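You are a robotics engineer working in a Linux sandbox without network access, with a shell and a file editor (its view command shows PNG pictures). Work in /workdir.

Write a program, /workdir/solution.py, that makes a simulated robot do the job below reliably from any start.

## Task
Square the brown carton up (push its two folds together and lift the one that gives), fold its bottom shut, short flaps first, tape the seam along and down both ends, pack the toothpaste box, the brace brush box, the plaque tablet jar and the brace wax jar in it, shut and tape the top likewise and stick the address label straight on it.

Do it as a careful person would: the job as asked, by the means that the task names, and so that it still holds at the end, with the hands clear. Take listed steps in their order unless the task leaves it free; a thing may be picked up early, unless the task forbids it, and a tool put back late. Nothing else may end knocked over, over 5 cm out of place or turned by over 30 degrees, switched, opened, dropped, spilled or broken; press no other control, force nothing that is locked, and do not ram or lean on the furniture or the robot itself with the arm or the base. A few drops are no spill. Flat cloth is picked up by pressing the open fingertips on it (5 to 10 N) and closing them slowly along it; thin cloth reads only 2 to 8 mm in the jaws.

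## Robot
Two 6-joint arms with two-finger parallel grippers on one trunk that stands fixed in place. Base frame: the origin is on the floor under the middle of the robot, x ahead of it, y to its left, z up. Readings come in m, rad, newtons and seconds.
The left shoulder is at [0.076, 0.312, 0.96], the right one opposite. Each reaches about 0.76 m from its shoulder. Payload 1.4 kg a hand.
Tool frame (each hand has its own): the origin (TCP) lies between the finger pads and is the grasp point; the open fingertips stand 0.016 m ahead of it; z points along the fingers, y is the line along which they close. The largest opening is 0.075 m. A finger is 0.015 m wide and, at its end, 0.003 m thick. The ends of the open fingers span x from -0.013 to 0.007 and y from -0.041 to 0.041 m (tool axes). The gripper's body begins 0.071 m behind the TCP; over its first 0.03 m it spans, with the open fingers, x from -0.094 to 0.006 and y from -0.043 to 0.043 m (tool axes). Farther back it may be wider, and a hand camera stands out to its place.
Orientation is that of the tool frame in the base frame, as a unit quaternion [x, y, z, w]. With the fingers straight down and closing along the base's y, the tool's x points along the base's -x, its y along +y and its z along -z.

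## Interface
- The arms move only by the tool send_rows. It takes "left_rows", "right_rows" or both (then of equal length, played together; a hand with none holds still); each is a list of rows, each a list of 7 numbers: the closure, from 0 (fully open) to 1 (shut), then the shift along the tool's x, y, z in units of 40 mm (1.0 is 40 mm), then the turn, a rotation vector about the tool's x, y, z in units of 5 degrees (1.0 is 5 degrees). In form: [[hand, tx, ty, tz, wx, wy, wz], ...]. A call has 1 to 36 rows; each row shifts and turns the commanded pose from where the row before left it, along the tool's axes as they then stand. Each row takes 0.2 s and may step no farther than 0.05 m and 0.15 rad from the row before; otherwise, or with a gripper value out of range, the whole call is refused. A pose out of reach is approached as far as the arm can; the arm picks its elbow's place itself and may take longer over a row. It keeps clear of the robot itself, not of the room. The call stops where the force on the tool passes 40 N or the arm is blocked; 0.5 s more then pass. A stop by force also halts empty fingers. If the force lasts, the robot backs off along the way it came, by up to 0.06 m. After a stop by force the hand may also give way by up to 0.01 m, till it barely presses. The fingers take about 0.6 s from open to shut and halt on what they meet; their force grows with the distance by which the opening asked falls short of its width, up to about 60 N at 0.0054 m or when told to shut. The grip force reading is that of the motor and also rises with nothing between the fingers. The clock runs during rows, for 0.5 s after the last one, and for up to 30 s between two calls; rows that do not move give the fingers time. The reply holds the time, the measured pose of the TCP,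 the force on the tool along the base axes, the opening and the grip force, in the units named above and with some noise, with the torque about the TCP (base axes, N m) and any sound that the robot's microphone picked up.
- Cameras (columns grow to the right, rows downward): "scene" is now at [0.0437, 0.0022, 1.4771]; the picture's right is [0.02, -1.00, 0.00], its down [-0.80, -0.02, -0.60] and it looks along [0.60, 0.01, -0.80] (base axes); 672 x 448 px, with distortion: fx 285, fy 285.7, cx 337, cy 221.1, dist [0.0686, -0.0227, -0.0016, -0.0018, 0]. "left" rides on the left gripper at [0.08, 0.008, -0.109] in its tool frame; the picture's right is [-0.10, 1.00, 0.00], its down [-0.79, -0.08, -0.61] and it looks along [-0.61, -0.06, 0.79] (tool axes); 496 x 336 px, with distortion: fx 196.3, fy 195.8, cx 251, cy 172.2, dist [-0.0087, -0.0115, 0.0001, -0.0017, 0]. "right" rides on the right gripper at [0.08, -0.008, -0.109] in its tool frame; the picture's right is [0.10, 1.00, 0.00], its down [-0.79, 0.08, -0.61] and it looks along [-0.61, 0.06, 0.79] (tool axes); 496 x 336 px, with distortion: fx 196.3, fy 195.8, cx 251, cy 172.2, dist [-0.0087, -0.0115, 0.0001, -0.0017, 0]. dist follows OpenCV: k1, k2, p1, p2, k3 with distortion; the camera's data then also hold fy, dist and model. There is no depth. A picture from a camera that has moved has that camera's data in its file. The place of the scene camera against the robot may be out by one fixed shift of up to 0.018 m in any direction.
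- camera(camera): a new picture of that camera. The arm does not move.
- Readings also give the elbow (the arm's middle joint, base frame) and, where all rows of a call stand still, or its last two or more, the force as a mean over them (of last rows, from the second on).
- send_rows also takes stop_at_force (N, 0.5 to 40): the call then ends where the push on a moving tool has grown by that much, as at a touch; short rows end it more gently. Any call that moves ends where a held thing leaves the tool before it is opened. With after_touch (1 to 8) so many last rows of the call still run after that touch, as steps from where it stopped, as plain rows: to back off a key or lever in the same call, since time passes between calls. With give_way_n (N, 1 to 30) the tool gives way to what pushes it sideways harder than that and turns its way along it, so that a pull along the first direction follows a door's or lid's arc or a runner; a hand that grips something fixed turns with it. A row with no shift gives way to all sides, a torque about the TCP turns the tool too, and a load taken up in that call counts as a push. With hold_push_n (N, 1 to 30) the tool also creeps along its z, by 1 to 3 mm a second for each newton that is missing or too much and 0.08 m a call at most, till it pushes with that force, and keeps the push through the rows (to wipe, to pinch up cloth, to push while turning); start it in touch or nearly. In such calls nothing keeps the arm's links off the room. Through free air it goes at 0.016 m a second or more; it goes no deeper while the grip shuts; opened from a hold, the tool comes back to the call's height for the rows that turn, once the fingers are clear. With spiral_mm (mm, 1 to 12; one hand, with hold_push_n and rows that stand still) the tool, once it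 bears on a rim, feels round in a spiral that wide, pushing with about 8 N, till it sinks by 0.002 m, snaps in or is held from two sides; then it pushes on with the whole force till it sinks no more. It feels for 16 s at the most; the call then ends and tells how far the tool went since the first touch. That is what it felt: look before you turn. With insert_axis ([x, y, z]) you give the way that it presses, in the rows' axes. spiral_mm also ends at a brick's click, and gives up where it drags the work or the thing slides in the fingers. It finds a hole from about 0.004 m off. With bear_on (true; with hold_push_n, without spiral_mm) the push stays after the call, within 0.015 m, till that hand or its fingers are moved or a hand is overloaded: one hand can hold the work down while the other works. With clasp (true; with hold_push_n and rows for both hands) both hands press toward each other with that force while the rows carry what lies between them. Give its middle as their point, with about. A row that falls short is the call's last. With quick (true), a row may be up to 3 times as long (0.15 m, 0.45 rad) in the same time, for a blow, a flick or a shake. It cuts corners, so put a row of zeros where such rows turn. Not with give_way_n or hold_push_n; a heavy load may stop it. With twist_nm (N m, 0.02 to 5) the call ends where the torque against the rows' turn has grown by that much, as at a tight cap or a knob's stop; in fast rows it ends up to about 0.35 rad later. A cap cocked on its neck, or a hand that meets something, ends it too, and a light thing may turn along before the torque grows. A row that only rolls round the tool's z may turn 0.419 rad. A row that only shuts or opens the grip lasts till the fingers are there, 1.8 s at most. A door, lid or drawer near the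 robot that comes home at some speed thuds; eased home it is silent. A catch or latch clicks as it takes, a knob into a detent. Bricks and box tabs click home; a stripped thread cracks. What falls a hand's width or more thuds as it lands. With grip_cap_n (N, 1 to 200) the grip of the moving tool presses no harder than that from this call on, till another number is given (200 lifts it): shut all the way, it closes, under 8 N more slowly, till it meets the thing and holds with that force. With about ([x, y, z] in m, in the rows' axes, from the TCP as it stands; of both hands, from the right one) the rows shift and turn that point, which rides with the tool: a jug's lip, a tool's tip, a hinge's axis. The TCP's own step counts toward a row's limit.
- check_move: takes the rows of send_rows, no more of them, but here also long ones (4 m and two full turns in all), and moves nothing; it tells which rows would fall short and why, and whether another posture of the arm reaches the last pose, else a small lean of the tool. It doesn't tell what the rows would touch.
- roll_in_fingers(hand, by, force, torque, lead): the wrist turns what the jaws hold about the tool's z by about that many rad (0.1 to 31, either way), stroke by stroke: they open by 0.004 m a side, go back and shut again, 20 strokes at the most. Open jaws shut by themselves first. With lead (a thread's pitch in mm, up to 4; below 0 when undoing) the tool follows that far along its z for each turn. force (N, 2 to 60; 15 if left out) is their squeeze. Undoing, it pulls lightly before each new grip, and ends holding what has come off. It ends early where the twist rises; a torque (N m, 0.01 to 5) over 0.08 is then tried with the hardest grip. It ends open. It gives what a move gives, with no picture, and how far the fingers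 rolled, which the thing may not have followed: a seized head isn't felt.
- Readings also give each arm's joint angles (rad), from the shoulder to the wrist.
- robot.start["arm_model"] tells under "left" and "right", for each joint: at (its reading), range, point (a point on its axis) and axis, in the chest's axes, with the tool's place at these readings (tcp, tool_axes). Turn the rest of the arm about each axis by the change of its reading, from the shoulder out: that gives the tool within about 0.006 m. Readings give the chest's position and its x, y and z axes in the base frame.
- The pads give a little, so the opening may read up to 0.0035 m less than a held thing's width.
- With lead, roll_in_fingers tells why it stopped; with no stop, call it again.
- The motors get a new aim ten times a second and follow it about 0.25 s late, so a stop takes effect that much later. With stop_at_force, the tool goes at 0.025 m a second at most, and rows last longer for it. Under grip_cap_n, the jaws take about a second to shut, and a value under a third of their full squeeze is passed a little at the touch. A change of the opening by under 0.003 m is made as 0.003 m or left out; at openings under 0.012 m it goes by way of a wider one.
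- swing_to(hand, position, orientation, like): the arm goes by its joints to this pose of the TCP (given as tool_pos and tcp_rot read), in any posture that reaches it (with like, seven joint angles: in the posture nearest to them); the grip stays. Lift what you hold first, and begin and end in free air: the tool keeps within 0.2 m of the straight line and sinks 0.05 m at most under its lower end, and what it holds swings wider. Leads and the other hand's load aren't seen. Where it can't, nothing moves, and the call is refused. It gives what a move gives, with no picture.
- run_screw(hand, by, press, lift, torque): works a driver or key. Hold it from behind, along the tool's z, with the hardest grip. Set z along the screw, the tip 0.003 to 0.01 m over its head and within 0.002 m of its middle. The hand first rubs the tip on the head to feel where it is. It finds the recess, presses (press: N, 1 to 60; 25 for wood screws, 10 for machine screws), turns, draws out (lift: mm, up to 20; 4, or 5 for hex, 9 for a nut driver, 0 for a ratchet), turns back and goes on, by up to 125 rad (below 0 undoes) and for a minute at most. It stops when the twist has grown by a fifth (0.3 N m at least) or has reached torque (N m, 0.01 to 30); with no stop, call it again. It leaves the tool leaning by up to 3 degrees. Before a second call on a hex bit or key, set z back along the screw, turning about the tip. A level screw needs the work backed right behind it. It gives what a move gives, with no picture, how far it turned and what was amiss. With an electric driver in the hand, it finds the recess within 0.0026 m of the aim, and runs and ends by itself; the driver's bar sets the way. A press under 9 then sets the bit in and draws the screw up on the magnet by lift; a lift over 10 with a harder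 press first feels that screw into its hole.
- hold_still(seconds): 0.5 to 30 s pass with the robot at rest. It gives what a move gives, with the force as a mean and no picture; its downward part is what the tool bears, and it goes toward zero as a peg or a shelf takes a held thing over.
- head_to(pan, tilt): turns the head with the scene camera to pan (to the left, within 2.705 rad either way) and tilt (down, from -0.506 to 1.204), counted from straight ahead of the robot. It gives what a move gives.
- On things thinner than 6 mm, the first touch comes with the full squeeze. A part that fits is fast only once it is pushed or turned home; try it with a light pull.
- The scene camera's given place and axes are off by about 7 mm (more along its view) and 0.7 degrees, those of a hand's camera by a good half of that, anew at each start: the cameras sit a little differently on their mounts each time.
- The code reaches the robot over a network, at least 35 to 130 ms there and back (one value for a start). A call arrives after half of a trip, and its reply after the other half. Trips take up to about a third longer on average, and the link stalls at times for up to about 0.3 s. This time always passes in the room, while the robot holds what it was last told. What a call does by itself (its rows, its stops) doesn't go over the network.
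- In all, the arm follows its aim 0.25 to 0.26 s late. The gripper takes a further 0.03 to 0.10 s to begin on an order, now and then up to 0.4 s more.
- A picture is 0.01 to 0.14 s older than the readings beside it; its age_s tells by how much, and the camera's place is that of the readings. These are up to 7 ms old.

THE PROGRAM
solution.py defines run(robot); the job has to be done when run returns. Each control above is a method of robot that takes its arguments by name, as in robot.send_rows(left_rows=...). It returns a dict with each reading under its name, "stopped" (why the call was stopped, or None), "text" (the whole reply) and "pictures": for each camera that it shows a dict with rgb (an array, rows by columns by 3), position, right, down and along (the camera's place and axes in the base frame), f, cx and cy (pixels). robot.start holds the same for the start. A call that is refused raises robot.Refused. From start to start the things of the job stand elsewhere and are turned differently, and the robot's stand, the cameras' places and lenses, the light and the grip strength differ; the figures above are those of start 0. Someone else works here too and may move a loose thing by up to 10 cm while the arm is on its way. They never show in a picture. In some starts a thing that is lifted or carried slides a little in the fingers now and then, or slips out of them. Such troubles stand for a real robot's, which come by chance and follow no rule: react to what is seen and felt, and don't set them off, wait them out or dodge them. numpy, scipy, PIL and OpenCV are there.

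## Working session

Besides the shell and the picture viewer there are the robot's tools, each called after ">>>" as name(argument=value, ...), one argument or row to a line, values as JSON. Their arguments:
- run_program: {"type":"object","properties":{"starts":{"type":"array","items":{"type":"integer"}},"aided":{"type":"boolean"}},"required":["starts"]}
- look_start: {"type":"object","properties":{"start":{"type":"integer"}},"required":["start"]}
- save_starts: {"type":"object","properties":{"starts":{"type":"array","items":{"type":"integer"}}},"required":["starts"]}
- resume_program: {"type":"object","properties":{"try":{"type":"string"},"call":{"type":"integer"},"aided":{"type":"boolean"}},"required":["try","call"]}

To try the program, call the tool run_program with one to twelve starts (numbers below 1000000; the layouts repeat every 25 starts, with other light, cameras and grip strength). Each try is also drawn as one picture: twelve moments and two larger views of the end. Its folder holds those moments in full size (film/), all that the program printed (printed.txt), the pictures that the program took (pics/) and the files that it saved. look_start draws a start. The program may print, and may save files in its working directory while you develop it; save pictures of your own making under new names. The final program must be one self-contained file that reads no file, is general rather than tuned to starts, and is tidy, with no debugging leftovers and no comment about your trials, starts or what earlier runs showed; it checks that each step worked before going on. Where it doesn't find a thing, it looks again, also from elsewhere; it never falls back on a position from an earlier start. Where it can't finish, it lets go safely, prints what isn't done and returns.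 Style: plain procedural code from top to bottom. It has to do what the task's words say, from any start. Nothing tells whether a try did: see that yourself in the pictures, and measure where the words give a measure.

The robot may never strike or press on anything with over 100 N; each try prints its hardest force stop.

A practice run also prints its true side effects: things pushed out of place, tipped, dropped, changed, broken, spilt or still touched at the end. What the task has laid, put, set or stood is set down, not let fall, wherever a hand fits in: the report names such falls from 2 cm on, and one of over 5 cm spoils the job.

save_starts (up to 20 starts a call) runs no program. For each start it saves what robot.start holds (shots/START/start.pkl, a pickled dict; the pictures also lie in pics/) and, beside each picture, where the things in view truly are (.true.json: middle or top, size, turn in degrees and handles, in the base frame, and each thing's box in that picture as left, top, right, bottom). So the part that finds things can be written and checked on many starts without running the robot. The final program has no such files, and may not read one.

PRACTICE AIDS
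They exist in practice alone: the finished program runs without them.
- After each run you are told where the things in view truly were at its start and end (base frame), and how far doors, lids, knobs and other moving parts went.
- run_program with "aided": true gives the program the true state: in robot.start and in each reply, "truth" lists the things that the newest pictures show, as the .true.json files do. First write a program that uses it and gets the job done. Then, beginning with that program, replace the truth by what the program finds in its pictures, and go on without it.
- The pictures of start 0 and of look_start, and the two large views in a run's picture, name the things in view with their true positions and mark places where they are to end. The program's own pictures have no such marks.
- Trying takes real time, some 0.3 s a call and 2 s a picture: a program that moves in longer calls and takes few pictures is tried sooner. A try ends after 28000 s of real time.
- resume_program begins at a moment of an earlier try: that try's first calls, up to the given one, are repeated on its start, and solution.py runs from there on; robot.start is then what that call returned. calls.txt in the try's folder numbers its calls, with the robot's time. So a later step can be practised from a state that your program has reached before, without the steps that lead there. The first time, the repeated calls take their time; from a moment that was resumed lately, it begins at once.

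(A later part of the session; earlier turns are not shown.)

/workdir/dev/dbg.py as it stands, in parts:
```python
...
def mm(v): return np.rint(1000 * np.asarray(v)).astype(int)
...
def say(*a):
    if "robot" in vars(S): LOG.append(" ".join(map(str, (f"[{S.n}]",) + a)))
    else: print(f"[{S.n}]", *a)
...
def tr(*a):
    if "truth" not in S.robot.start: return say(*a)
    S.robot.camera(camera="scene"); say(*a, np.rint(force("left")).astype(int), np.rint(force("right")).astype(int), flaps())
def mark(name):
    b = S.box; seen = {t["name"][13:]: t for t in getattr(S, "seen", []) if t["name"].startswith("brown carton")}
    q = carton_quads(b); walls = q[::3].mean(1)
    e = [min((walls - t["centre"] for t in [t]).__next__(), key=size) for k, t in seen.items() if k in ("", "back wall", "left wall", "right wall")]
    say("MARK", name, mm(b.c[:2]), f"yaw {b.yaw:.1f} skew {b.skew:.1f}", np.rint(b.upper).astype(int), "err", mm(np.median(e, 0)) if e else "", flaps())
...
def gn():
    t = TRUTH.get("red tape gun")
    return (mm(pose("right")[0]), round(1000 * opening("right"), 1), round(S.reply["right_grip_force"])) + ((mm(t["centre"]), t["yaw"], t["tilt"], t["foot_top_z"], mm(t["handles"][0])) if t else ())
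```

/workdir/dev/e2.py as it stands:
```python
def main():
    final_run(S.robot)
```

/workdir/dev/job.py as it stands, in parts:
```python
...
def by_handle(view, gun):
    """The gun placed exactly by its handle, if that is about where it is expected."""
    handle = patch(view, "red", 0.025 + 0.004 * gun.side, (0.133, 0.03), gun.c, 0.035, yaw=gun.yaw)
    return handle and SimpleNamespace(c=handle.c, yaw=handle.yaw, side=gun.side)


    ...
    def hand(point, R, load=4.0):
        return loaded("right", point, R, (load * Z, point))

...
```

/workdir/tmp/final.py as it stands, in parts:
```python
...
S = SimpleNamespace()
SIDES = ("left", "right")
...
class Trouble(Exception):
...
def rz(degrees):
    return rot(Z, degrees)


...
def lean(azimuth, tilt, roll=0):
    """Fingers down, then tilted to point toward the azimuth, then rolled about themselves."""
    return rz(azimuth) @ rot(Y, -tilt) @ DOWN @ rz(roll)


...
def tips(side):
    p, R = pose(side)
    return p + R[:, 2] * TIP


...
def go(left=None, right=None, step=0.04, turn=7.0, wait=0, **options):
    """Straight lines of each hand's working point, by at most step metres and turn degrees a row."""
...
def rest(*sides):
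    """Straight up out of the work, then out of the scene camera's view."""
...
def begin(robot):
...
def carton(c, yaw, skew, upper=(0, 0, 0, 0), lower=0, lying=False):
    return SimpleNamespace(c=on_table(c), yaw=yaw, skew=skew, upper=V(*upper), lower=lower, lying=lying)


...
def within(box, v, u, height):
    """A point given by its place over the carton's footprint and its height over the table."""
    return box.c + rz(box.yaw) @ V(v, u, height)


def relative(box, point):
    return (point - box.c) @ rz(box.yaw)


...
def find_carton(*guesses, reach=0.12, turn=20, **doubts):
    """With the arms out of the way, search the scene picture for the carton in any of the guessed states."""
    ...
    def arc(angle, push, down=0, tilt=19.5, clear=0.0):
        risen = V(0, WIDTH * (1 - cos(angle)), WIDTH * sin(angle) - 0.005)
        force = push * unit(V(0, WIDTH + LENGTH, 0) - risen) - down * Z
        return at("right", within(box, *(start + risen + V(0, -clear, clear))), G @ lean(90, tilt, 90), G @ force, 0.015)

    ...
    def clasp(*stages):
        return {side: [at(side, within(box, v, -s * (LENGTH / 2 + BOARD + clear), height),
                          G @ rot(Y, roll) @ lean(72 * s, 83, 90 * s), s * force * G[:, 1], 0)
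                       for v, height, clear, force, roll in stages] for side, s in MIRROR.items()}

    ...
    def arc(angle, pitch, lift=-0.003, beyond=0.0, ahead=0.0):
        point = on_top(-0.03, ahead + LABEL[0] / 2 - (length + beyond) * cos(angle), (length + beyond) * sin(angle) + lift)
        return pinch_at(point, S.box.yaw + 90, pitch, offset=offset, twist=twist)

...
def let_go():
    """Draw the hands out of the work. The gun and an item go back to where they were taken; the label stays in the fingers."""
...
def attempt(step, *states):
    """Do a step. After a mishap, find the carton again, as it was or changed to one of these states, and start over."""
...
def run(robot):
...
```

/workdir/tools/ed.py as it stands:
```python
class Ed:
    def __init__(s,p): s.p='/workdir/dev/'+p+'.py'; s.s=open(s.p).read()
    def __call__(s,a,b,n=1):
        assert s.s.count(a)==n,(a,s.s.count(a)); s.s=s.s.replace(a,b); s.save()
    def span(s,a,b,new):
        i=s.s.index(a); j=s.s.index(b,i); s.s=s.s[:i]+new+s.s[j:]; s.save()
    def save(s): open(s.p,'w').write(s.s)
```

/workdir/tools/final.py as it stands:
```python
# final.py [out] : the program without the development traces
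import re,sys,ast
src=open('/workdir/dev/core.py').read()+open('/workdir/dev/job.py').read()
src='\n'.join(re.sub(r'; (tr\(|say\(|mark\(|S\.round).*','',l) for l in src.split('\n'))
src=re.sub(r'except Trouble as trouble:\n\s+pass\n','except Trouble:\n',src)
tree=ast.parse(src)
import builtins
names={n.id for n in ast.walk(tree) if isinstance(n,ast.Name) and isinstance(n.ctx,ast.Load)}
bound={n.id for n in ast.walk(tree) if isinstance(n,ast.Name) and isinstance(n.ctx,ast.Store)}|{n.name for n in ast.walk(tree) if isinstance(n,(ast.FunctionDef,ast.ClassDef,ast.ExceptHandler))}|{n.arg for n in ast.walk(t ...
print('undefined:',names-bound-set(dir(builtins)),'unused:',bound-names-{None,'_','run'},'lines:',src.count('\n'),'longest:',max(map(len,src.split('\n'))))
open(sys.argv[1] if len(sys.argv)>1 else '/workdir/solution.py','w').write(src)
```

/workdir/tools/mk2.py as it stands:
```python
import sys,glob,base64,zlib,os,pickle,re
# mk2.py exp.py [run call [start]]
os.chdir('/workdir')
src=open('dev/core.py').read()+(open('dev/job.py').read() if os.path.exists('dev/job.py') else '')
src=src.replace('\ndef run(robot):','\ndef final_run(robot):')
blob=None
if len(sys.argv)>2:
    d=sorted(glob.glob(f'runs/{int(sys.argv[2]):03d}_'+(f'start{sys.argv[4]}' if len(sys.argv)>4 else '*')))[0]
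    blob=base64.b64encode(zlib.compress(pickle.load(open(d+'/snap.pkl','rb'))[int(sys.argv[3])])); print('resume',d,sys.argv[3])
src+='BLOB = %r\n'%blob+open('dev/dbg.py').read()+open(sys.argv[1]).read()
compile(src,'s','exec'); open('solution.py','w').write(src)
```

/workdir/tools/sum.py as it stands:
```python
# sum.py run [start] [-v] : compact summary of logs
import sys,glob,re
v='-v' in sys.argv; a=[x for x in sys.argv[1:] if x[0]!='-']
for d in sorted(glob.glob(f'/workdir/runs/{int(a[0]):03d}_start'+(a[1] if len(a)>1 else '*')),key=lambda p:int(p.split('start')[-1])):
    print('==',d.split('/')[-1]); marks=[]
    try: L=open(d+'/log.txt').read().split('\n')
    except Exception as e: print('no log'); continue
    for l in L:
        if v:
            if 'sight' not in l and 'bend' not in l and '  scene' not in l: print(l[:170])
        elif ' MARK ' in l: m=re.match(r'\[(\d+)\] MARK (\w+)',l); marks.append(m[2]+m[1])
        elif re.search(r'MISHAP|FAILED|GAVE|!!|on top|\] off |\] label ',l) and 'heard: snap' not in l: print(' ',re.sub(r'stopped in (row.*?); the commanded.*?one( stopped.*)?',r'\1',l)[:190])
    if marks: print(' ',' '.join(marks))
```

View /workdir/tmp/m.png

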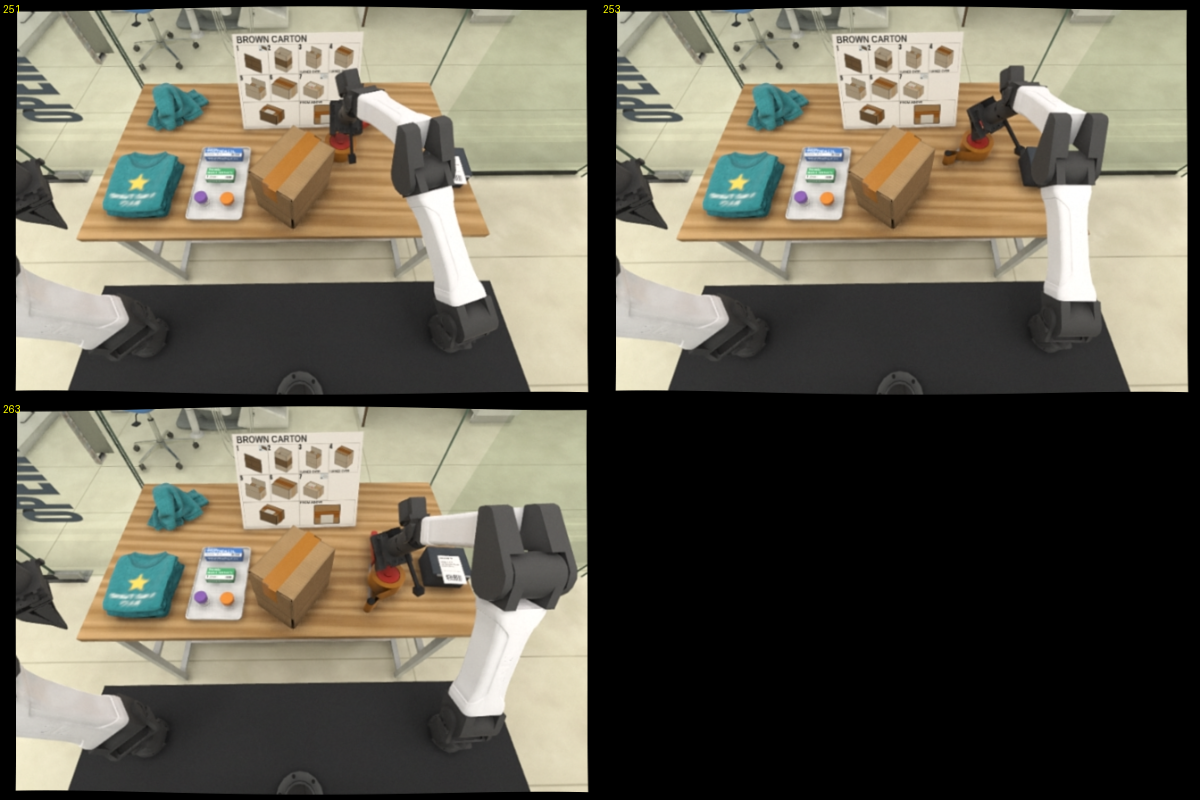

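```bash
cd /workdir && python3 - <<'E'
import sys; sys.path.insert(0,'tools')
from ed import Ed
e=Ed('job')
e('''    return by_handle(view, gun) or gun if gun.score > 1.4 else None''','''    return (by_handle(view, gun) or gun) if gun.score > 1.6 else None''')
e('''    for stage in ((0.12, 70, 0.035, 35), (0, 45, 0.03, 55), (0, 35, 0, 55), (0, 20, 0, 45), (0, 6, 0, 30)):
        back, angle, lift, tilt = stage
        go(right=hand(arc(foot - back * X, angle, 0, lift), lean(0, tilt), 4 * bool(lift)), step=0.012, turn=3); tr("low", *gn())
''','''    go(right=[hand(arc(foot - 0.12 * X, 70, 0, 0.035), lean(0, 35)), hand(arc(foot, 45, 0, 0.03), lean(0, 55))], step=0.012, turn=3)
    go(right=[hand(arc(foot, angle, 0), lean(0, tilt), 0) for angle, tilt in ((35, 55), (20, 45), (6, 30))], step=0.012, turn=3); tr("low", *gn())
''')
e('''    if S.box.lying:
        return
    bring_round''','''    if S.box.lower:
        return
    bring_round''')
e('''    for stage in ((0.015 - offset, start + 0.025, 0, 7, 0), (0.025 - offset, 0.175, 0, 7, 10), (0.015 - offset, 0.185, 0, 7, 25), (-offset, 0.18, 0, 7, 30), (-offset, 0.14, 0, 7, 20), (-offset, 0.0715 + offset, 0, 7, 10)):
        go(**clasp(stage), step=0.006, turn=3); tr("tumble", *[mm(relative(box, tips(s))) for s in SIDES])
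''','''    for ahead, height, roll in ((0.015, start + 0.025, 0), (0.025, 0.175, 10), (0.015, 0.185, 25), (0, 0.18, 30), (0, 0.14, 20), (0, end, 10)):
        go(**clasp((ahead - offset, height, 0, 7, roll)), step=0.006, turn=3); tr("tumble", *[mm(relative(box, tips(s))) for s in SIDES])
''')
e('''    G, offset, start = rz(box.yaw), 0.042, 0.116
''','''    G, offset, start, end = rz(box.yaw), 0.042, 0.116, 0.1135
''')
e('''clasp((-offset, 0.0715 + offset, 0, 0, 10), (-offset, 0.0715 + offset, 0.025, 0, 10))''','''clasp((-offset, end, 0, 0, 10), (-offset, end, 0.025, 0, 10))''')
e('''    box = find_carton(carton(within(box, 0.01 - offset, 0, 0), box.yaw, 180 - box.skew, lower=90, lying=True), box, reach=0.08, skew=1)
''','''    fallen = carton(within(box, 0.01 - offset, 0, 0), box.yaw, 180 - box.skew, lower=90, lying=True)
    box = find_carton(fallen, box, reach=0.08, skew=1)
''')
e.span('def run(robot):','    try:\n        rest()','''def run(robot):
    begin(robot)
    undone = ["squaring the carton up", "shutting and taping its bottom", "packing it", "shutting and taping its top", "labelling it"]
''')
e('''        attempt(tumble, {"lying": True, "lower": 90, "upper": np.zeros(4)}); S.round = 1; mark("tumble")''',
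'''        attempt(tumble, *[{"lying": lying, "lower": 90, "upper": np.zeros(4)} for lying in (True, False)]); S.round = 1; mark("tumble")''')
e('''        attempt(put_gun_back); mark("gun")
        undone.pop(0)
''','''        undone.pop(0)
        try:
            attempt(put_gun_back); mark("gun")
        except Trouble as trouble:
            let_go()
            print(f"The tape gun is not put back, because {trouble}."); say("GAVE UP the gun", trouble)
''')
E
python3 tools/mk2.py dev/e2.py && python3 tools/final.py tmp/clean.py
```

```text
undefined: set() unused: set() lines: 1844 longest: 155
```

>>> run_program(
  starts=[1,13,15,16,18,19],
)

```text
start 1: the program ran to its end; ended at 1298 s after 528 calls; force stops 0; side effects: none; picture: runs/104_start1/film.png
truly, at the start (base frame, m): brown carton middle [0.454, 0.01, 0.742], turned -90.0 degrees; toothpaste box middle [0.559, 0.249, 0.759], turned -91.0 degrees; brown carton inside top [0.409, 0.01, 0.813], turned -90.0 degrees; brace brush box middle [0.476, 0.251, 0.755], turned -91.0 degrees; plaque tablet jar middle [0.382, 0.292, 0.764], turned -91.0 degrees; brace wax jar middle [0.381, 0.214, 0.76], turned -91.0 degrees; address label middle [0.452, -0.475, 0.815], turned -99.0 degrees; folded teal t-shirt middle [0.444, 0.482, 0.792], turned -90.0 degrees; folded teal t-shirt middle [0.445, 0.483, 0.771], turned -89.0 degrees; label feeder middle [0.483, -0.479, 0.777], turned -99.0 degrees; folded teal t-shirt middle [0.449, 0.476, 0.75], turned -91.0 degrees; red tape gun middle [0.463, -0.299, 0.769], turned 2.0 degrees; brown carton back bottom flap middle [0.368, -0.13, 0.751], turned to 0.0 degrees (shut 90.0, open 0.0); white goods tray middle [0.461, 0.251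, 0.745], turned -91.0 degrees; brown carton back wall middle [0.454, -0.13, 0.751], turned to 178.0 degrees (shut 90.0, open 0.0)
truly, at the end (base frame, m): brown carton middle [0.509, 0.06, 0.792], turned -37.0 degrees; brown carton inside top [0.466, 0.002, 0.748], turned -37.0 degrees; address label middle [0.45, -0.02, 0.845], turned 54.0 degrees; folded teal t-shirt middle [0.444, 0.482, 0.792], turned -90.0 degrees; folded teal t-shirt middle [0.445, 0.483, 0.771], turned -89.0 degrees; folded teal t-shirt middle [0.449, 0.476, 0.75], turned -91.0 degrees; label feeder middle [0.483, -0.479, 0.777], turned -99.0 degrees; red tape gun middle [0.466, -0.3, 0.769], turned 1.0 degrees; white goods tray middle [0.461, 0.251, 0.745], turned -91.0 degrees
truly, parts that move: brown carton back bottom flap turns from 90 (shut) to 0 (open) degrees: 0 at the start, -20.6 to 90.4 on the way, 90.2 at the end; brown carton back wall turns from 90 (shut) to 0 (open) degrees: 178 at the start, 45 to 178 on the way, 92.8 at the end; brown carton left bottom flap turns from 90 (shut) to 0 (open) degrees: 0 at the start, 0 to 165.1 on the way, 89.8 at the end; brown carton front bottom flap turns from 90 (shut) to 0 (open) degrees: 0 at the start, -1.5 to 90.4 on the way, 90 at the end; brown carton left wall turns from 90 (shut) to 0 (open) degrees: 2 at the start, 2 to 135 on the way, 87.2 at the end; brown carton left top flap turns from 90 (shut) to 0 (open) degrees: 0 at the start, 0 to 163.9 on the way, 90.6 at the end; brown carton front top flap turns from 90 (shut) to 0 (open) degrees: 0 at the start, -15.1 to 90.4 on the way, 90.3 at the end; brown carton back top flap turns from 90 (shut) to 0 (open) degrees: 0 at the start, -0.3 to 90.4 on the way, 90.3 at the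 end
The carton is packed, taped and labelled.

start 13: the program ran to its end; ended at 1238 s after 518 calls; force stops 0; side effects: none; picture: runs/104_start13/film.png
truly, at the start (base frame, m): brown carton middle [0.471, -0.002, 0.742], turned -81.0 degrees; toothpaste box middle [0.608, 0.24, 0.759], turned -90.0 degrees; brown carton inside top [0.427, -0.009, 0.813], turned -81.0 degrees; brace brush box middle [0.525, 0.24, 0.755], turned -90.0 degrees; plaque tablet jar middle [0.43, 0.28, 0.764], turned -90.0 degrees; brace wax jar middle [0.43, 0.202, 0.76], turned -90.0 degrees; address label middle [0.412, -0.482, 0.815], turned -91.0 degrees; folded teal t-shirt middle [0.494, 0.482, 0.792], turned -90.0 degrees; folded teal t-shirt middle [0.495, 0.483, 0.771], turned -89.0 degrees; folded teal t-shirt middle [0.499, 0.476, 0.75], turned -91.0 degrees; brown carton back bottom flap middle [0.407, -0.154, 0.751], turned to 0.0 degrees (shut 90.0, open 0.0); brown carton front bottom flap middle [0.386, -0.016, 0.742], turned to 0.0 degrees (shut 90.0, open 0.0); brown carton left bottom flap middle [0.385, 0.015, 0.748], turned to 0.0 degrees (shut 90.0, open 0.0); brown carton back wall middle [0.493, -0.141, 0.751], turned to 178.0 degrees (shut 90.0, open 0.0); brown carton left wall middle [0.467, 0.027, 0.748], turned to 2.0 degrees (shut 90.0, open 0.0); brown carton back top flap middle [0.578, -0.127, 0.751], turned to 0.0 degrees (shut 90.0, open 0.0)
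truly, at the end (base frame, m): brown carton middle [0.491, 0.049, 0.792], turned -32.0 degrees; brown carton inside top [0.453, -0.012, 0.748], turned -32.0 degrees; address label middle [0.44, -0.04, 0.845], turned 58.0 degrees; label feeder middle [0.444, -0.483, 0.777], turned -91.0 degrees; folded teal t-shirt middle [0.494, 0.482, 0.792], turned -90.0 degrees; folded teal t-shirt middle [0.495, 0.483, 0.771], turned -89.0 degrees; folded teal t-shirt middle [0.499, 0.476, 0.75], turned -91.0 degrees; red tape gun middle [0.497, -0.313, 0.769], turned 4.0 degrees; white goods tray middle [0.51, 0.24, 0.745], turned -90.0 degrees
truly, parts that move: brown carton back bottom flap turns from 90 (shut) to 0 (open) degrees: 0 at the start, -19.5 to 90.3 on the way, 90.1 at the end; brown carton front bottom flap turns from 90 (shut) to 0 (open) degrees: 0 at the start, -1.5 to 90.4 on the way, 90.1 at the end; brown carton left bottom flap turns from 90 (shut) to 0 (open) degrees: 0 at the start, 0 to 164.2 on the way, 89.7 at the end; brown carton back wall turns from 90 (shut) to 0 (open) degrees: 178 at the start, 45 to 178 on the way, 92.8 at the end; brown carton left wall turns from 90 (shut) to 0 (open) degrees: 2 at the start, 2 to 135 on the way, 87.2 at the end; brown carton back top flap turns from 90 (shut) to 0 (open) degrees: 0 at the start, -0.7 to 90.4 on the way, 90.3 at the end; brown carton left top flap turns from 90 (shut) to 0 (open) degrees: 0 at the start, 0 to 163.7 on the way, 90.6 at the end; brown carton front top flap turns from 90 (shut) to 0 (open) degrees: 0 at the start, -17.2 to 90.3 on the way, 90.3 at the end
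The carton is packed, taped and labelled.

start 15: the program ran to its end; ended at 1273 s after 514 calls; force stops 0; side effects: none; picture: runs/104_start15/film.png
truly, at the start (base frame, m): brown carton middle [0.515, 0.02, 0.742], turned -90.0 degrees; toothpaste box middle [0.608, 0.24, 0.759], turned -90.0 degrees; brown carton inside top [0.47, 0.02, 0.813], turned -90.0 degrees; brace brush box middle [0.525, 0.24, 0.755], turned -90.0 degrees; plaque tablet jar middle [0.43, 0.28, 0.764], turned -90.0 degrees; brace wax jar middle [0.43, 0.202, 0.76], turned -90.0 degrees; address label middle [0.431, -0.486, 0.815], turned -92.0 degrees; label feeder middle [0.463, -0.487, 0.777], turned -92.0 degrees; folded teal t-shirt middle [0.494, 0.482, 0.792], turned -90.0 degrees; folded teal t-shirt middle [0.495, 0.483, 0.771], turned -89.0 degrees; folded teal t-shirt middle [0.499, 0.476, 0.75], turned -91.0 degrees; red tape gun middle [0.518, -0.315, 0.769], turned 4.0 degrees; brown carton right bottom flap middle [0.433, -0.15, 0.744], turned to -0.0 degrees (shut 90.0, open 0.0); brown carton back bottom flap middle [0.429, -0.12, 0.751], turned to 0.0 degrees (shut 90.0, open 0.0); white goods tray middle [0.51, 0.24, 0.745], turned -90.0 degrees
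truly, at the end (base frame, m): brown carton middle [0.491, 0.041, 0.792], turned -35.0 degrees; brown carton inside top [0.45, -0.018, 0.748], turned -35.0 degrees; address label middle [0.436, -0.048, 0.845], turned 56.0 degrees; label feeder middle [0.463, -0.487, 0.777], turned -92.0 degrees; folded teal t-shirt middle [0.494, 0.482, 0.792], turned -90.0 degrees; folded teal t-shirt middle [0.495, 0.483, 0.771], turned -89.0 degrees; folded teal t-shirt middle [0.499, 0.476, 0.75], turned -91.0 degrees; red tape gun middle [0.516, -0.316, 0.769], turned 4.0 degrees; white goods tray middle [0.51, 0.24, 0.745], turned -90.0 degrees
truly, parts that move: brown carton right bottom flap turns from 90 (shut) to 0 (open) degrees: -0 at the start, -0 to 165.2 on the way, 89.7 at the end; brown carton back bottom flap turns from 90 (shut) to 0 (open) degrees: 0 at the start, -20.9 to 90.4 on the way, 90.2 at the end; brown carton left bottom flap turns from 90 (shut) to 0 (open) degrees: 0 at the start, 0 to 164.4 on the way, 89.7 at the end; brown carton front bottom flap turns from 90 (shut) to 0 (open) degrees: 0 at the start, -0.5 to 90.4 on the way, 90.1 at the end; brown carton left wall turns from 90 (shut) to 0 (open) degrees: 2 at the start, 2 to 135 on the way, 87.2 at the end; brown carton back wall turns from 90 (shut) to 0 (open) degrees: 178 at the start, 45 to 178 on the way, 92.8 at the end; brown carton left top flap turns from 90 (shut) to 0 (open) degrees: 0 at the start, 0 to 163.8 on the way, 90.7 at the end; brown carton front top flap turns from 90 (shut) to 0 (open) degrees: 0 at the start, -12.7 to 90.4 on the way, 90.3 at the end
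The carton is packed, taped and labelled.

start 16: the program ran to its end; ended at 492 s after 237 calls; force stops 0; side effects: none; picture: runs/104_start16/film.png
truly, at the start (base frame, m): brown carton middle [0.415, 0.02, 0.742], turned -90.0 degrees; toothpaste box middle [0.508, 0.24, 0.759], turned -90.0 degrees; brown carton inside top [0.37, 0.02, 0.813], turned -90.0 degrees; brace brush box middle [0.425, 0.24, 0.755], turned -90.0 degrees; plaque tablet jar middle [0.33, 0.28, 0.764], turned -90.0 degrees; brace wax jar middle [0.33, 0.202, 0.76], turned -90.0 degrees; address label middle [0.359, -0.48, 0.815], turned -90.0 degrees; brown carton back bottom flap middle [0.329, -0.12, 0.751], turned to 0.0 degrees (shut 90.0, open 0.0); white goods tray middle [0.41, 0.24, 0.745], turned -90.0 degrees; brown carton front bottom flap middle [0.329, 0.02, 0.742], turned to 0.0 degrees (shut 90.0, open 0.0); brown carton left bottom flap middle [0.333, 0.05, 0.748], turned to 0.0 degrees (shut 90.0, open 0.0); brown carton back wall middle [0.415, -0.12, 0.751], turned to 178.0 degrees (shut 90.0, open 0.0); brown carton left wall middle [0.415, 0.05, 0.748], turned to 2.0 degrees (shut 90.0, open 0.0); folded teal t-shirt middle [0.394, 0.482, 0.792], turned -90.0 degrees; folded teal t-shirt middle [0.395, 0.483, 0.771], turned -89.0 degrees; folded teal t-shirt middle [0.399, 0.476, 0.75], turned -91.0 degrees
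truly, at the end (base frame, m): brown carton middle [0.41, -0.067, 0.861], turned -35.0 degrees; toothpaste box middle [0.508, 0.24, 0.759], turned -90.0 degrees; brace brush box middle [0.425, 0.24, 0.755], turned -90.0 degrees; plaque tablet jar middle [0.33, 0.28, 0.764], turned -90.0 degrees; brace wax jar middle [0.33, 0.202, 0.76], turned -90.0 degrees; address label middle [0.359, -0.48, 0.815], turned -90.0 degrees; folded teal t-shirt middle [0.394, 0.482, 0.792], turned -90.0 degrees; folded teal t-shirt middle [0.395, 0.483, 0.771], turned -89.0 degrees; label feeder middle [0.391, -0.48, 0.777], turned -90.0 degrees; red tape gun middle [0.273, -0.33, 0.769], turned 56.0 degrees; folded teal t-shirt middle [0.399, 0.476, 0.75], turned -91.0 degrees; white goods tray middle [0.41, 0.24, 0.745], turned -90.0 degrees
truly, parts that move: brown carton back bottom flap turns from 90 (shut) to 0 (open) degrees: 0 at the start, -20.5 to 90.4 on the way, 48.4 at the end; brown carton front bottom flap turns from 90 (shut) to 0 (open) degrees: 0 at the start, -0.9 to 90.4 on the way, 53.2 at the end; brown carton left bottom flap turns from 90 (shut) to 0 (open) degrees: 0 at the start, 0 to 164.8 on the way, 91 at the end; brown carton back wall turns from 90 (shut) to 0 (open) degrees: 178 at the start, 45 to 178 on the way, 92.8 at the end; brown carton left wall turns from 90 (shut) to 0 (open) degrees: 2 at the start, 2 to 135 on the way, 87.2 at the end; brown carton left top flap turns from 90 (shut) to 0 (open) degrees: 0 at the start, 0 to 0 on the way, 0 at the end; brown carton front top flap turns from 90 (shut) to 0 (open) degrees: 0 at the start, -4.4 to 4 on the way, -0.6 at the end; brown carton back top flap turns from 90 (shut) to 0 (open) degrees: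 0 at the start, -0.5 to 3 on the way, 1 at the end
Stopped because a move was cut short (out of reach). Not done: shutting and taping its bottom, packing it, shutting and taping its top, labelling it.

start 18: the program ran to its end; ended at 1261 s after 502 calls; force stops 0; side effects: none; picture: runs/104_start18/film.png
truly, at the start (base frame, m): brown carton middle [0.508, 0.019, 0.742], turned -91.0 degrees; toothpaste box middle [0.665, 0.252, 0.759], turned -92.0 degrees; brown carton inside top [0.463, 0.02, 0.813], turned -91.0 degrees; brace brush box middle [0.582, 0.255, 0.755], turned -92.0 degrees; plaque tablet jar middle [0.488, 0.297, 0.764], turned -92.0 degrees; brace wax jar middle [0.486, 0.219, 0.76], turned -92.0 degrees; address label middle [0.548, -0.487, 0.815], turned -85.0 degrees; folded teal t-shirt middle [0.544, 0.482, 0.792], turned -90.0 degrees; folded teal t-shirt middle [0.545, 0.483, 0.771], turned -89.0 degrees; brown carton back bottom flap middle [0.419, -0.12, 0.751], turned to 0.0 degrees (shut 90.0, open 0.0); folded teal t-shirt middle [0.549, 0.476, 0.75], turned -91.0 degrees; brown carton front bottom flap middle [0.421, 0.02, 0.742], turned to 0.0 degrees (shut 90.0, open 0.0); brown carton left bottom flap middle [0.426, 0.05, 0.748], turned to 0.0 degrees (shut 90.0, open 0.0); brown carton back wall middle [0.506, -0.121, 0.751], turned to 178.0 degrees (shut 90.0, open 0.0); brown carton left wall middle [0.508, 0.049, 0.748], turned to 2.0 degrees (shut 90.0, open 0.0); brown carton back top flap middle [0.592, -0.122, 0.751], turned to 0.0 degrees (shut 90.0, open 0.0)
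truly, at the end (base frame, m): brown carton middle [0.5, 0.063, 0.792], turned -36.0 degrees; brown carton inside top [0.457, 0.006, 0.748], turned -36.0 degrees; address label middle [0.443, -0.026, 0.845], turned 54.0 degrees; folded teal t-shirt middle [0.544, 0.482, 0.792], turned -90.0 degrees; folded teal t-shirt middle [0.545, 0.483, 0.771], turned -89.0 degrees; folded teal t-shirt middle [0.549, 0.476, 0.75], turned -91.0 degrees; label feeder middle [0.579, -0.484, 0.777], turned -85.0 degrees; red tape gun middle [0.561, -0.334, 0.769], turned 0.0 degrees
truly, parts that move: brown carton back bottom flap turns from 90 (shut) to 0 (open) degrees: 0 at the start, -18.5 to 90.4 on the way, 90.2 at the end; brown carton front bottom flap turns from 90 (shut) to 0 (open) degrees: 0 at the start, -2.1 to 90.4 on the way, 90.1 at the end; brown carton left bottom flap turns from 90 (shut) to 0 (open) degrees: 0 at the start, 0 to 164.7 on the way, 89.9 at the end; brown carton back wall turns from 90 (shut) to 0 (open) degrees: 178 at the start, 45 to 178 on the way, 92.8 at the end; brown carton left wall turns from 90 (shut) to 0 (open) degrees: 2 at the start, 2 to 135 on the way, 87.2 at the end; brown carton back top flap turns from 90 (shut) to 0 (open) degrees: 0 at the start, -0.3 to 90.4 on the way, 90.3 at the end; brown carton left top flap turns from 90 (shut) to 0 (open) degrees: 0 at the start, 0 to 164.5 on the way, 90.7 at the end; brown carton front top flap turns from 90 (shut) to 0 (open) degrees: 0 at the start, -14.6 to 90.4 on the way, 90.3 at the end
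The carton is packed, taped and labelled.

start 19: the program ran to its end; ended at 1223 s after 506 calls; force stops 0; side effects: none; picture: runs/104_start19/film.png
truly, at the start (base frame, m): brown carton middle [0.371, -0.003, 0.742], turned -84.0 degrees; toothpaste box middle [0.508, 0.24, 0.759], turned -90.0 degrees; brown carton inside top [0.327, -0.008, 0.813], turned -84.0 degrees; brace brush box middle [0.425, 0.24, 0.755], turned -90.0 degrees; plaque tablet jar middle [0.33, 0.28, 0.764], turned -90.0 degrees; brace wax jar middle [0.33, 0.202, 0.76], turned -90.0 degrees; address label middle [0.409, -0.491, 0.815], turned -92.0 degrees; label feeder middle [0.441, -0.492, 0.777], turned -92.0 degrees; folded teal t-shirt middle [0.394, 0.482, 0.792], turned -90.0 degrees; red tape gun middle [0.393, -0.344, 0.769], turned -2.0 degrees; folded teal t-shirt middle [0.395, 0.483, 0.771], turned -89.0 degrees; folded teal t-shirt middle [0.399, 0.476, 0.75], turned -91.0 degrees; brown carton right bottom flap middle [0.306, -0.181, 0.744], turned to -0.0 degrees (shut 90.0, open 0.0); brown carton back bottom flap middle [0.299, -0.151, 0.751], turned to 0.0 degrees (shut 90.0, open 0.0); brown carton right wall middle [0.388, -0.173, 0.744], turned to 2.0 degrees (shut 90.0, open 0.0); brown carton back wall middle [0.385, -0.142, 0.751], turned to 178.0 degrees (shut 90.0, open 0.0)
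truly, at the end (base frame, m): brown carton middle [0.485, 0.049, 0.792], turned -36.0 degrees; brown carton inside top [0.444, -0.01, 0.748], turned -36.0 degrees; address label middle [0.422, -0.035, 0.845], turned 55.0 degrees; folded teal t-shirt middle [0.394, 0.482, 0.792], turned -90.0 degrees; folded teal t-shirt middle [0.395, 0.483, 0.771], turned -89.0 degrees; folded teal t-shirt middle [0.399, 0.476, 0.75], turned -91.0 degrees; label feeder middle [0.441, -0.492, 0.777], turned -92.0 degrees; red tape gun middle [0.393, -0.344, 0.769], turned -2.0 degrees; white goods tray middle [0.41, 0.24, 0.745], turned -90.0 degrees
truly, parts that move: brown carton right bottom flap turns from 90 (shut) to 0 (open) degrees: -0 at the start, -0 to 165.1 on the way, 89.7 at the end; brown carton back bottom flap turns from 90 (shut) to 0 (open) degrees: 0 at the start, -20.9 to 90.4 on the way, 90.2 at the end; brown carton right wall turns from 90 (shut) to 0 (open) degrees: 2 at the start, 2 to 135 on the way, 87.2 at the end; brown carton back wall turns from 90 (shut) to 0 (open) degrees: 178 at the start, 45 to 178 on the way, 92.8 at the end; brown carton left bottom flap turns from 90 (shut) to 0 (open) degrees: 0 at the start, 0 to 164.9 on the way, 89.8 at the end; brown carton front bottom flap turns from 90 (shut) to 0 (open) degrees: 0 at the start, -0.4 to 90.4 on the way, 90 at the end; brown carton left wall turns from 90 (shut) to 0 (open) degrees: 2 at the start, 2 to 135 on the way, 87.2 at the end; brown carton left top flap turns from 90 (shut) to 0 (open) degrees: 0 at the start, -0.3 to 164.7 on the way, 90 at the end
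The carton is packed, taped and labelled.
```

```bash
cd /workdir; python3 tools/sum.py 104; grep -h "aligned\|seam \|\] off" runs/104_start*/log.txt | cut -c1-90
```

```text
== 104_start1
  [79] !! row 5 (left hand): the held thing left the tool
  [225] off [ -4 144 -49] rrrrrrrrrrrrrrrrrs
  [274] !! row 4 (left hand): the held thing left the tool
  [473] off [ -2 143 -49] rrrrrrrrrrrrrrrs
  [527]   on top (array([-27,   3,   0]), np.float64(1.0))
  cal19 square75 stand92 broken117 short129 turn145 near162 far179 tape235 tumble270 stand287 toothpaste302 brace318 plaque334 brace350 filled357 broken380 short392 turn408 near424 far441 tape483 gun498
== 104_start13
  [225] off [  0 139 -45] rrrrrrrrrrrrrrrrs
  [463] off [ -3 140 -49] rrrrrrrrrrrrrrrrrsrsrs
  [517]   on top (array([-29,   0,   0]), np.float64(0.0))
  cal19 square75 stand91 broken117 short129 turn145 near162 far180 tape235 tumble259 stand275 toothpaste290 brace306 plaque322 brace338 filled345 broken368 short380 turn396 near413 far431 tape473 gun488
== 104_start15
  [211] off [ -3 142 -48] rrrrrrrrrrrrrrrrrs
  [259] !! row 5 (left hand): the held thing left the tool
  [459] off [ -2 142 -45] rrrrrrrrrrrrrrrs
  [513]   on top (array([-31,  -2,   0]), np.float64(0.0))
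  cal19 square62 stand78 broken103 short115 turn131 near148 far165 tape221 tumble255 stand272 toothpaste287 brace303 plaque319 brace335 filled342 broken364 short376 turn392 near409 far427 tape469 gun484
== 104_start16
  [188] !!  right hand out of reach, approached as far as the arm can: row 1 (row 1: the arm would meet the robot's body; short by 0.004 m and 0.0 rad)
  [189] !!  right hand out of reach, approached as far as the arm can: row 1 (row 1: the arm would meet the robot's body; short by 0.017 m and 0.0 rad)
  [189] MISHAP a move was cut short (out of reach) tape:1452 take_gun:852 grip_gun:846
  [203] !!  right hand out of reach, approached as far as the arm can: row 1 (row 1: the arm would meet the robot's body; short by 0.005 m and 0.0 rad)
  [204] !!  right hand out of reach, approached as far as the arm can: row 1 (row 1: the arm would meet the robot's body; short by 0.014 m and 0.0 rad)
  [205] !!  right hand out of reach, approached as far as the arm can: row 1 (row 1: the arm would meet the robot's body; short by 0.025 m and 0.0 rad)
  [205] MISHAP a move was cut short (out of reach) tape:1452 take_gun:852 grip_gun:846
  [219] !!  right hand out of reach, approached as far as the arm can: row 1 (row 1: the arm would meet the robot's body; short by 0.005 m and 0.0 rad)
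  [220] !!  right hand out of reach, approached as far as the arm can: row 1 (row 1: the arm would meet the robot's body; short by 0.015 m and 0.0 rad)
  [220] MISHAP a move was cut short (out of reach) tape:1452 take_gun:852 grip_gun:846
  [234] !!  right hand out of reach, approached as far as the arm can: row 1 (row 1: the arm would meet the robot's body; short by 0.005 m and 0.0 rad)
  [235] !!  right hand out of reach, approached as far as the arm can: row 1 (row 1: the arm would meet the robot's body; short by 0.015 m and 0.0 rad)
  [235] MISHAP a move was cut short (out of reach) tape:1452 take_gun:852 grip_gun:846
  [237] GAVE UP a move was cut short (out of reach)
  cal19 square65 stand81 broken107 short119 turn135 near152 far169 again198 again214 again229
== 104_start18
  [200] off [ -4 142 -49] rrrrrrrrrrrrrrs
  [447] off [ -7 140 -48] rrrrrrrrrrrrrrrs
  [501]   on top (array([-33,  -4,   0]), np.float64(0.0))
  cal19 square52 stand68 broken93 short105 turn121 near138 far155 tape210 tumble244 stand260 toothpaste275 brace291 plaque307 brace323 filled330 broken352 short364 turn380 near397 far415 tape457 gun472
== 104_start19
  [71] !! row 4 (left hand): the held thing left the tool
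  [217] off [ -1 142 -51] rrrrrrrrrrrrrrrs
  [451] off [ -2 142 -55] rrrrrrrrrrrrrrrsrs
  [505]   on top (array([-31,   3,   0]), np.float64(0.0))
  cal19 square67 stand84 broken109 short121 turn137 near153 far171 tape227 tumble251 stand267 toothpaste282 brace298 plaque314 brace330 filled337 broken359 short371 turn387 near403 far420 tape461 gun476
[205]   aligned 0.83 -5 0.5
[225] off [ -4 144 -49] rrrrrrrrrrrrrrrrrs
[235]   seam 1.0
[453]   aligned 0.88 -2 -1.0
[473] off [ -2 143 -49] rrrrrrrrrrrrrrrs
[483]   seam 1.0
[206]   aligned 0.83 -8 -2.0
[225] off [  0 139 -45] rrrrrrrrrrrrrrrrs
[235]   seam 1.0
[443]   aligned 0.96 -8 -2.1
[463] off [ -3 140 -49] rrrrrrrrrrrrrrrrrsrsrs
[473]   seam 1.0
[191]   aligned 0.92 -4 -0.7
[211] off [ -3 142 -48] rrrrrrrrrrrrrrrrrs
[221]   seam 1.0
[439]   aligned 0.98 -6 -0.4
[459] off [ -2 142 -45] rrrrrrrrrrrrrrrs
[469]   seam 1.0
[181]   aligned 0.81 -5 0.0
[200] off [ -4 142 -49] rrrrrrrrrrrrrrs
[210]   seam 1.0
[427]   aligned 0.9 -3 0.3
[447] off [ -7 140 -48] rrrrrrrrrrrrrrrs
[457]   seam 1.0
[197]   aligned 0.89 -1 0.2
[217] off [ -1 142 -51] rrrrrrrrrrrrrrrs
[227]   seam 1.0
[432]   aligned 0.81 1 3.8
[451] off [ -2 142 -55] rrrrrrrrrrrrrrrsrs
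[461]   seam 1.0
```

```bash
cd /workdir && grep -n "park\|gun\|ways" runs/104_start16/log.txt | cut -c1-120 | head -14; grep -h "park " runs/104_start*/log.txt runs/098_start*/log.txt; cat dev/dry.py | head -80
```

```text
9:[19]   gun scene [ 341 -343] -3 1 2.25
10:[19] park [ 250 -400  740] 57
12:[20]   gun scene [ 338 -335] -6 1 2.25
132:[170]   gun scene [ 402 -335] -6 1 2.25
133:[170]   ways False ['plain']
134:[184]   gun scene [ 240 -412] 51 1 2.25
135:[184]   ways True ['plain', 'reversed', 'from the far side']
138:[189] MISHAP a move was cut short (out of reach) tape:1452 take_gun:852 grip_gun:846
145:[199]   gun scene [ 240 -412] 51 1 2.25
146:[199]   ways True ['plain', 'reversed', 'from the far side']
150:[205] MISHAP a move was cut short (out of reach) tape:1452 take_gun:852 grip_gun:846
157:[215]   gun scene [ 240 -412] 51 1 2.25
158:[215]   ways True ['plain', 'reversed', 'from the far side']
161:[220] MISHAP a move was cut short (out of reach) tape:1452 take_gun:852 grip_gun:846
[19] park [ 310 -430  740] 58
[19] park [ 325 -385  740] 49
[19] park [ 340 -370  740] 53
[19] park [ 250 -400  740] 57
[19] park [ 415 -460  740] 61
[19] park [ 265 -445  740] 50
[199] park [ 340 -370  740] 53
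[179] park [ 295 -385  740] 56
[165] park [ 295 -385  740] 47
[176] park [ 385 -415  740] 66
"""dry run: perfect robot, no vision; logs joint room and clearances per function"""
exec(open('/workdir/dev/o.py').read()); exec(open('/workdir/dev/balls.py').read())
import inspect as _i, collections
LOG=[]
def frames():
    f=sys._getframe(1)
    while f: yield SimpleNamespace(function=f.f_code.co_name); f=f.f_back
say=tr=mark=lambda *a,**k:None
where=lab=lambda:()
def require(c,w): pass
def look(n): return SimpleNamespace(picture=None)
def glance(*a): return True
def find_carton(*g,**k): rest(); S.box=S.guess=g[0]; return S.box
def see_gun(v,near,r): return SimpleNamespace(c=S.gun.c,yaw=S.gun.yaw,side=getattr(S.gun,"side",1))
def align_gun(v): pass
def develop(*a): pass
gn=lambda:()
def see_item(v,item,near,r):
    o={'blue':(0.098,0),'green':(0.015,0),'purple':(-0.08,0.04),'orange':(-0.08,-0.038)}[item.colour]
    return SimpleNamespace(c=S.tray.c+V(*o,0),yaw=270 if item.off_middle else None,sides=item.sides,score=1)
def overhang(*a): return 0
def coloured(*a): return np.ones(9999)
def patch(v,colour,h,sides,near,*a,**k): return SimpleNamespace(c=on_table(near),yaw=k.get('yaw',0))
def seen_from(*a): return None
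def read_pose(side): return S.aim[side]
def opening(side): return S.gap[side] or 0.02
def play(paths,**o):
    names=[f.function for f in frames() if f.function not in ('play','travel','go','swing','grip','<module>','whole','both','slide','drag','<dictcomp>','attempt','<lambda>')]
    for k in range(max(map(len,paths.values()))):
        dev={}
        for side,path in paths.items():
            q,Q,g=path[min(k,len(path)-1)]; p,R=WANT.get(q.tobytes(),(q,Q)); a,A=S.aim[side]; S.aim[side]=(q,Q); S.gap[side]=g; dev[side]=(size(q-p+(Q-R)@S.pivot[side]),size(turn_of(R.T@Q)),size(q-a),size(turn_of(A.T@Q)))
        LOG.append(SimpleNamespace(f='<'.join(names[:2]),moving=list(paths),dev=dev,aim=dict(S.aim),gap=dict(S.gap),box=copy.deepcopy(S.box),gun=S.gun,grasp=getattr(S,'grasp',None),round=S.round,call=S.n))
    S.n+=1
_loaded=loaded; LOADS=[True]
def loaded(side,p,R,*l): return _loaded(side,p,R,*l) if LOADS[0] else (p,R)
def layout(tx,ty,fx=0.02,gyaw=0):
    S.x=np.zeros(N); S.aim={s:REST[s] for s in SIDES}; S.gap={s:JAWS for s in SIDES}; S.pivot={s:TIP*Z for s in SIDES}; S.heard=[]; S.taped=False; S.round=0; S.grasp=None; S.n=0; S.held=dict.fromkeys(SIDES)
    S.tray=SimpleNamespace(c=on_table(V(tx,ty)),yaw=90); S.home=S.gun=SimpleNamespace(c=on_table(V(tx-0.087,ty-0.56)),yaw=gyaw); S.feeder=SimpleNamespace(c=on_table(V(tx+fx,ty-0.72)),yaw=0); S.front=tx-0.2
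    S.box=carton(V(tx-0.03,ty-0.25),5,178,lying=True); LOG.clear(); plan()
def limit(side,p,R):
    q=joints(side,p,R); m=np.minimum(q-LIMITS[:,0],LIMITS[:,1]-q); r=room(side,p,R)
    return r,(f'J{m.argmin()+1}' if r>=m.min()-1e-6 else 'trunk')
def slab(A,c,half,h,yaw=0): return from_box(A,SimpleNamespace(c=on_table(c),yaw=yaw),h,half)
def gun_balls(e):
    if e.grasp is None: return placed(GUNB,*lying(e.gun))
    p,R=e.aim['right']; G=R@e.grasp[1].T; return placed(GUNB,p+G@(ROLLER-e.grasp[0]),G)
def report(tag,rmin=4,cmin=0.004,only=None):
    W=collections.OrderedDict(); t=S.tray.c
    card=np.array([(t[0]+0.20+0.6*z+0.02,y,TABLE+z-0.01,0.02) for z in np.arange(0,0.3,0.03) for y in t[1]-0.25+np.arange(-0.2,0.21,0.03)])
    for e in LOG:
        if only and not any(o in e.f for o in only): continue
        B=LOADS[0] or {s:arm_balls(s,*e.aim[s],e.gap[s]) for s in SIDES}; g=gun_balls(e); w=W.setdefault((e.round,e.f),{})
        def note(k,v,lim,sc=1000):
            if v<lim and v*sc<w.get(k,(1e9,))[0]: w[k]=(v*sc,e.call)
        for s in e.moving:
            r,j=limit(s,*e.aim[s]); d=e.dev[s]; note(f'{s[0]}{j}',r,0,1); note(f'{s[0]}{j}mm',-d[0],-0.002); note(f'{s[0]}{j}lean',-d[1],-2,1); note(f'{s[0]}STEP',-d[2],-0.049); note(f'{s[0]}TURN',-d[3],-8.5,1)
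            if LOADS[0]: continue
            A=B[s]
            note(f'{s[0]}-shirts',slab(A,t+V(-0.015,0.23,0),(0.1,0.085),0.063),cmin)
            if 'label' not in e.f: note(f'{s[0]}-feeder',slab(A,S.feeder.c,(0.06,0.06),0.076),cmin)
            note(f'{s[0]}-card',apart(A,card),cmin)
            if e.round==0 or 'stand' in e.f: note(f'{s[0]}-items',min(slab(A,t+V(*o,0),h,z) for o,h,z in (((0.098,0),(0.018,0.0625),0.034),((0.015,0),(0.0225,0.045),0.026),((-0.08,0.04),(0.018,0.018),0.044),((-0.08,-0.038),(0.019,0.019),0.036))),cmin)
            if not(s=='right' and (e.grasp or 'gun' in e.f)): note(f'{s[0]}-gun',apart(A,g),cmin)
            note(f'{s[0]}-table',(A[12:,2]-A[12:,3]).min()-TABLE,0)
        if LOADS[0]:
            if len(e.moving)==2 or 'tape' in e.f or 'label' in e.f: note('AIMS',apart(*[arm_balls(s,*e.aim[s],e.gap[s]) for s in SIDES]),0.02)
            continue
        note('arms',apart(B['left'],B['right']),cmin)
        if e.grasp:
            note('gun-larm',apart(B['left'],g),cmin); note('gun-feeder',slab(g,S.feeder.c,(0.06,0.06),0.076),cmin); note('gun-card',apart(g,card),cmin); note('gun-pole',apart(g,POLE),cmin)
            if 'tape_' not in e.f or 'gun' in e.f or g[-5,2]>TABLE+0.1 and size((g[-5,:3]-e.box.c)[:2])>0.17: note('gun-box',from_box(g,e.box,(0.106 if e.box.lower else 0.176)+0.04*('first' in e.f)) if not e.box.lying else 1,cmin)
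    return W
def both(tx,ty,job=None,rmin=4,cmin=0.004,**k):
    W={}
    for on in (True,False):
        LOADS[0]=on; layout(tx,ty,**k); (job or whole)()
        for key,w in report('',rmin,cmin).items():
            for a,v in w.items(): W.setdefault(key,{})[a]=min(v,W.get(key,{}).get(a,v))
    print(f'## {tx} {ty}:',' ; '.join(f"{r}{f.split('<')[0]}: "+' '.join(f'{k}={v[0]:.0f}' for k,v in w.items()) for (r,f),w in W.items() if w))
```

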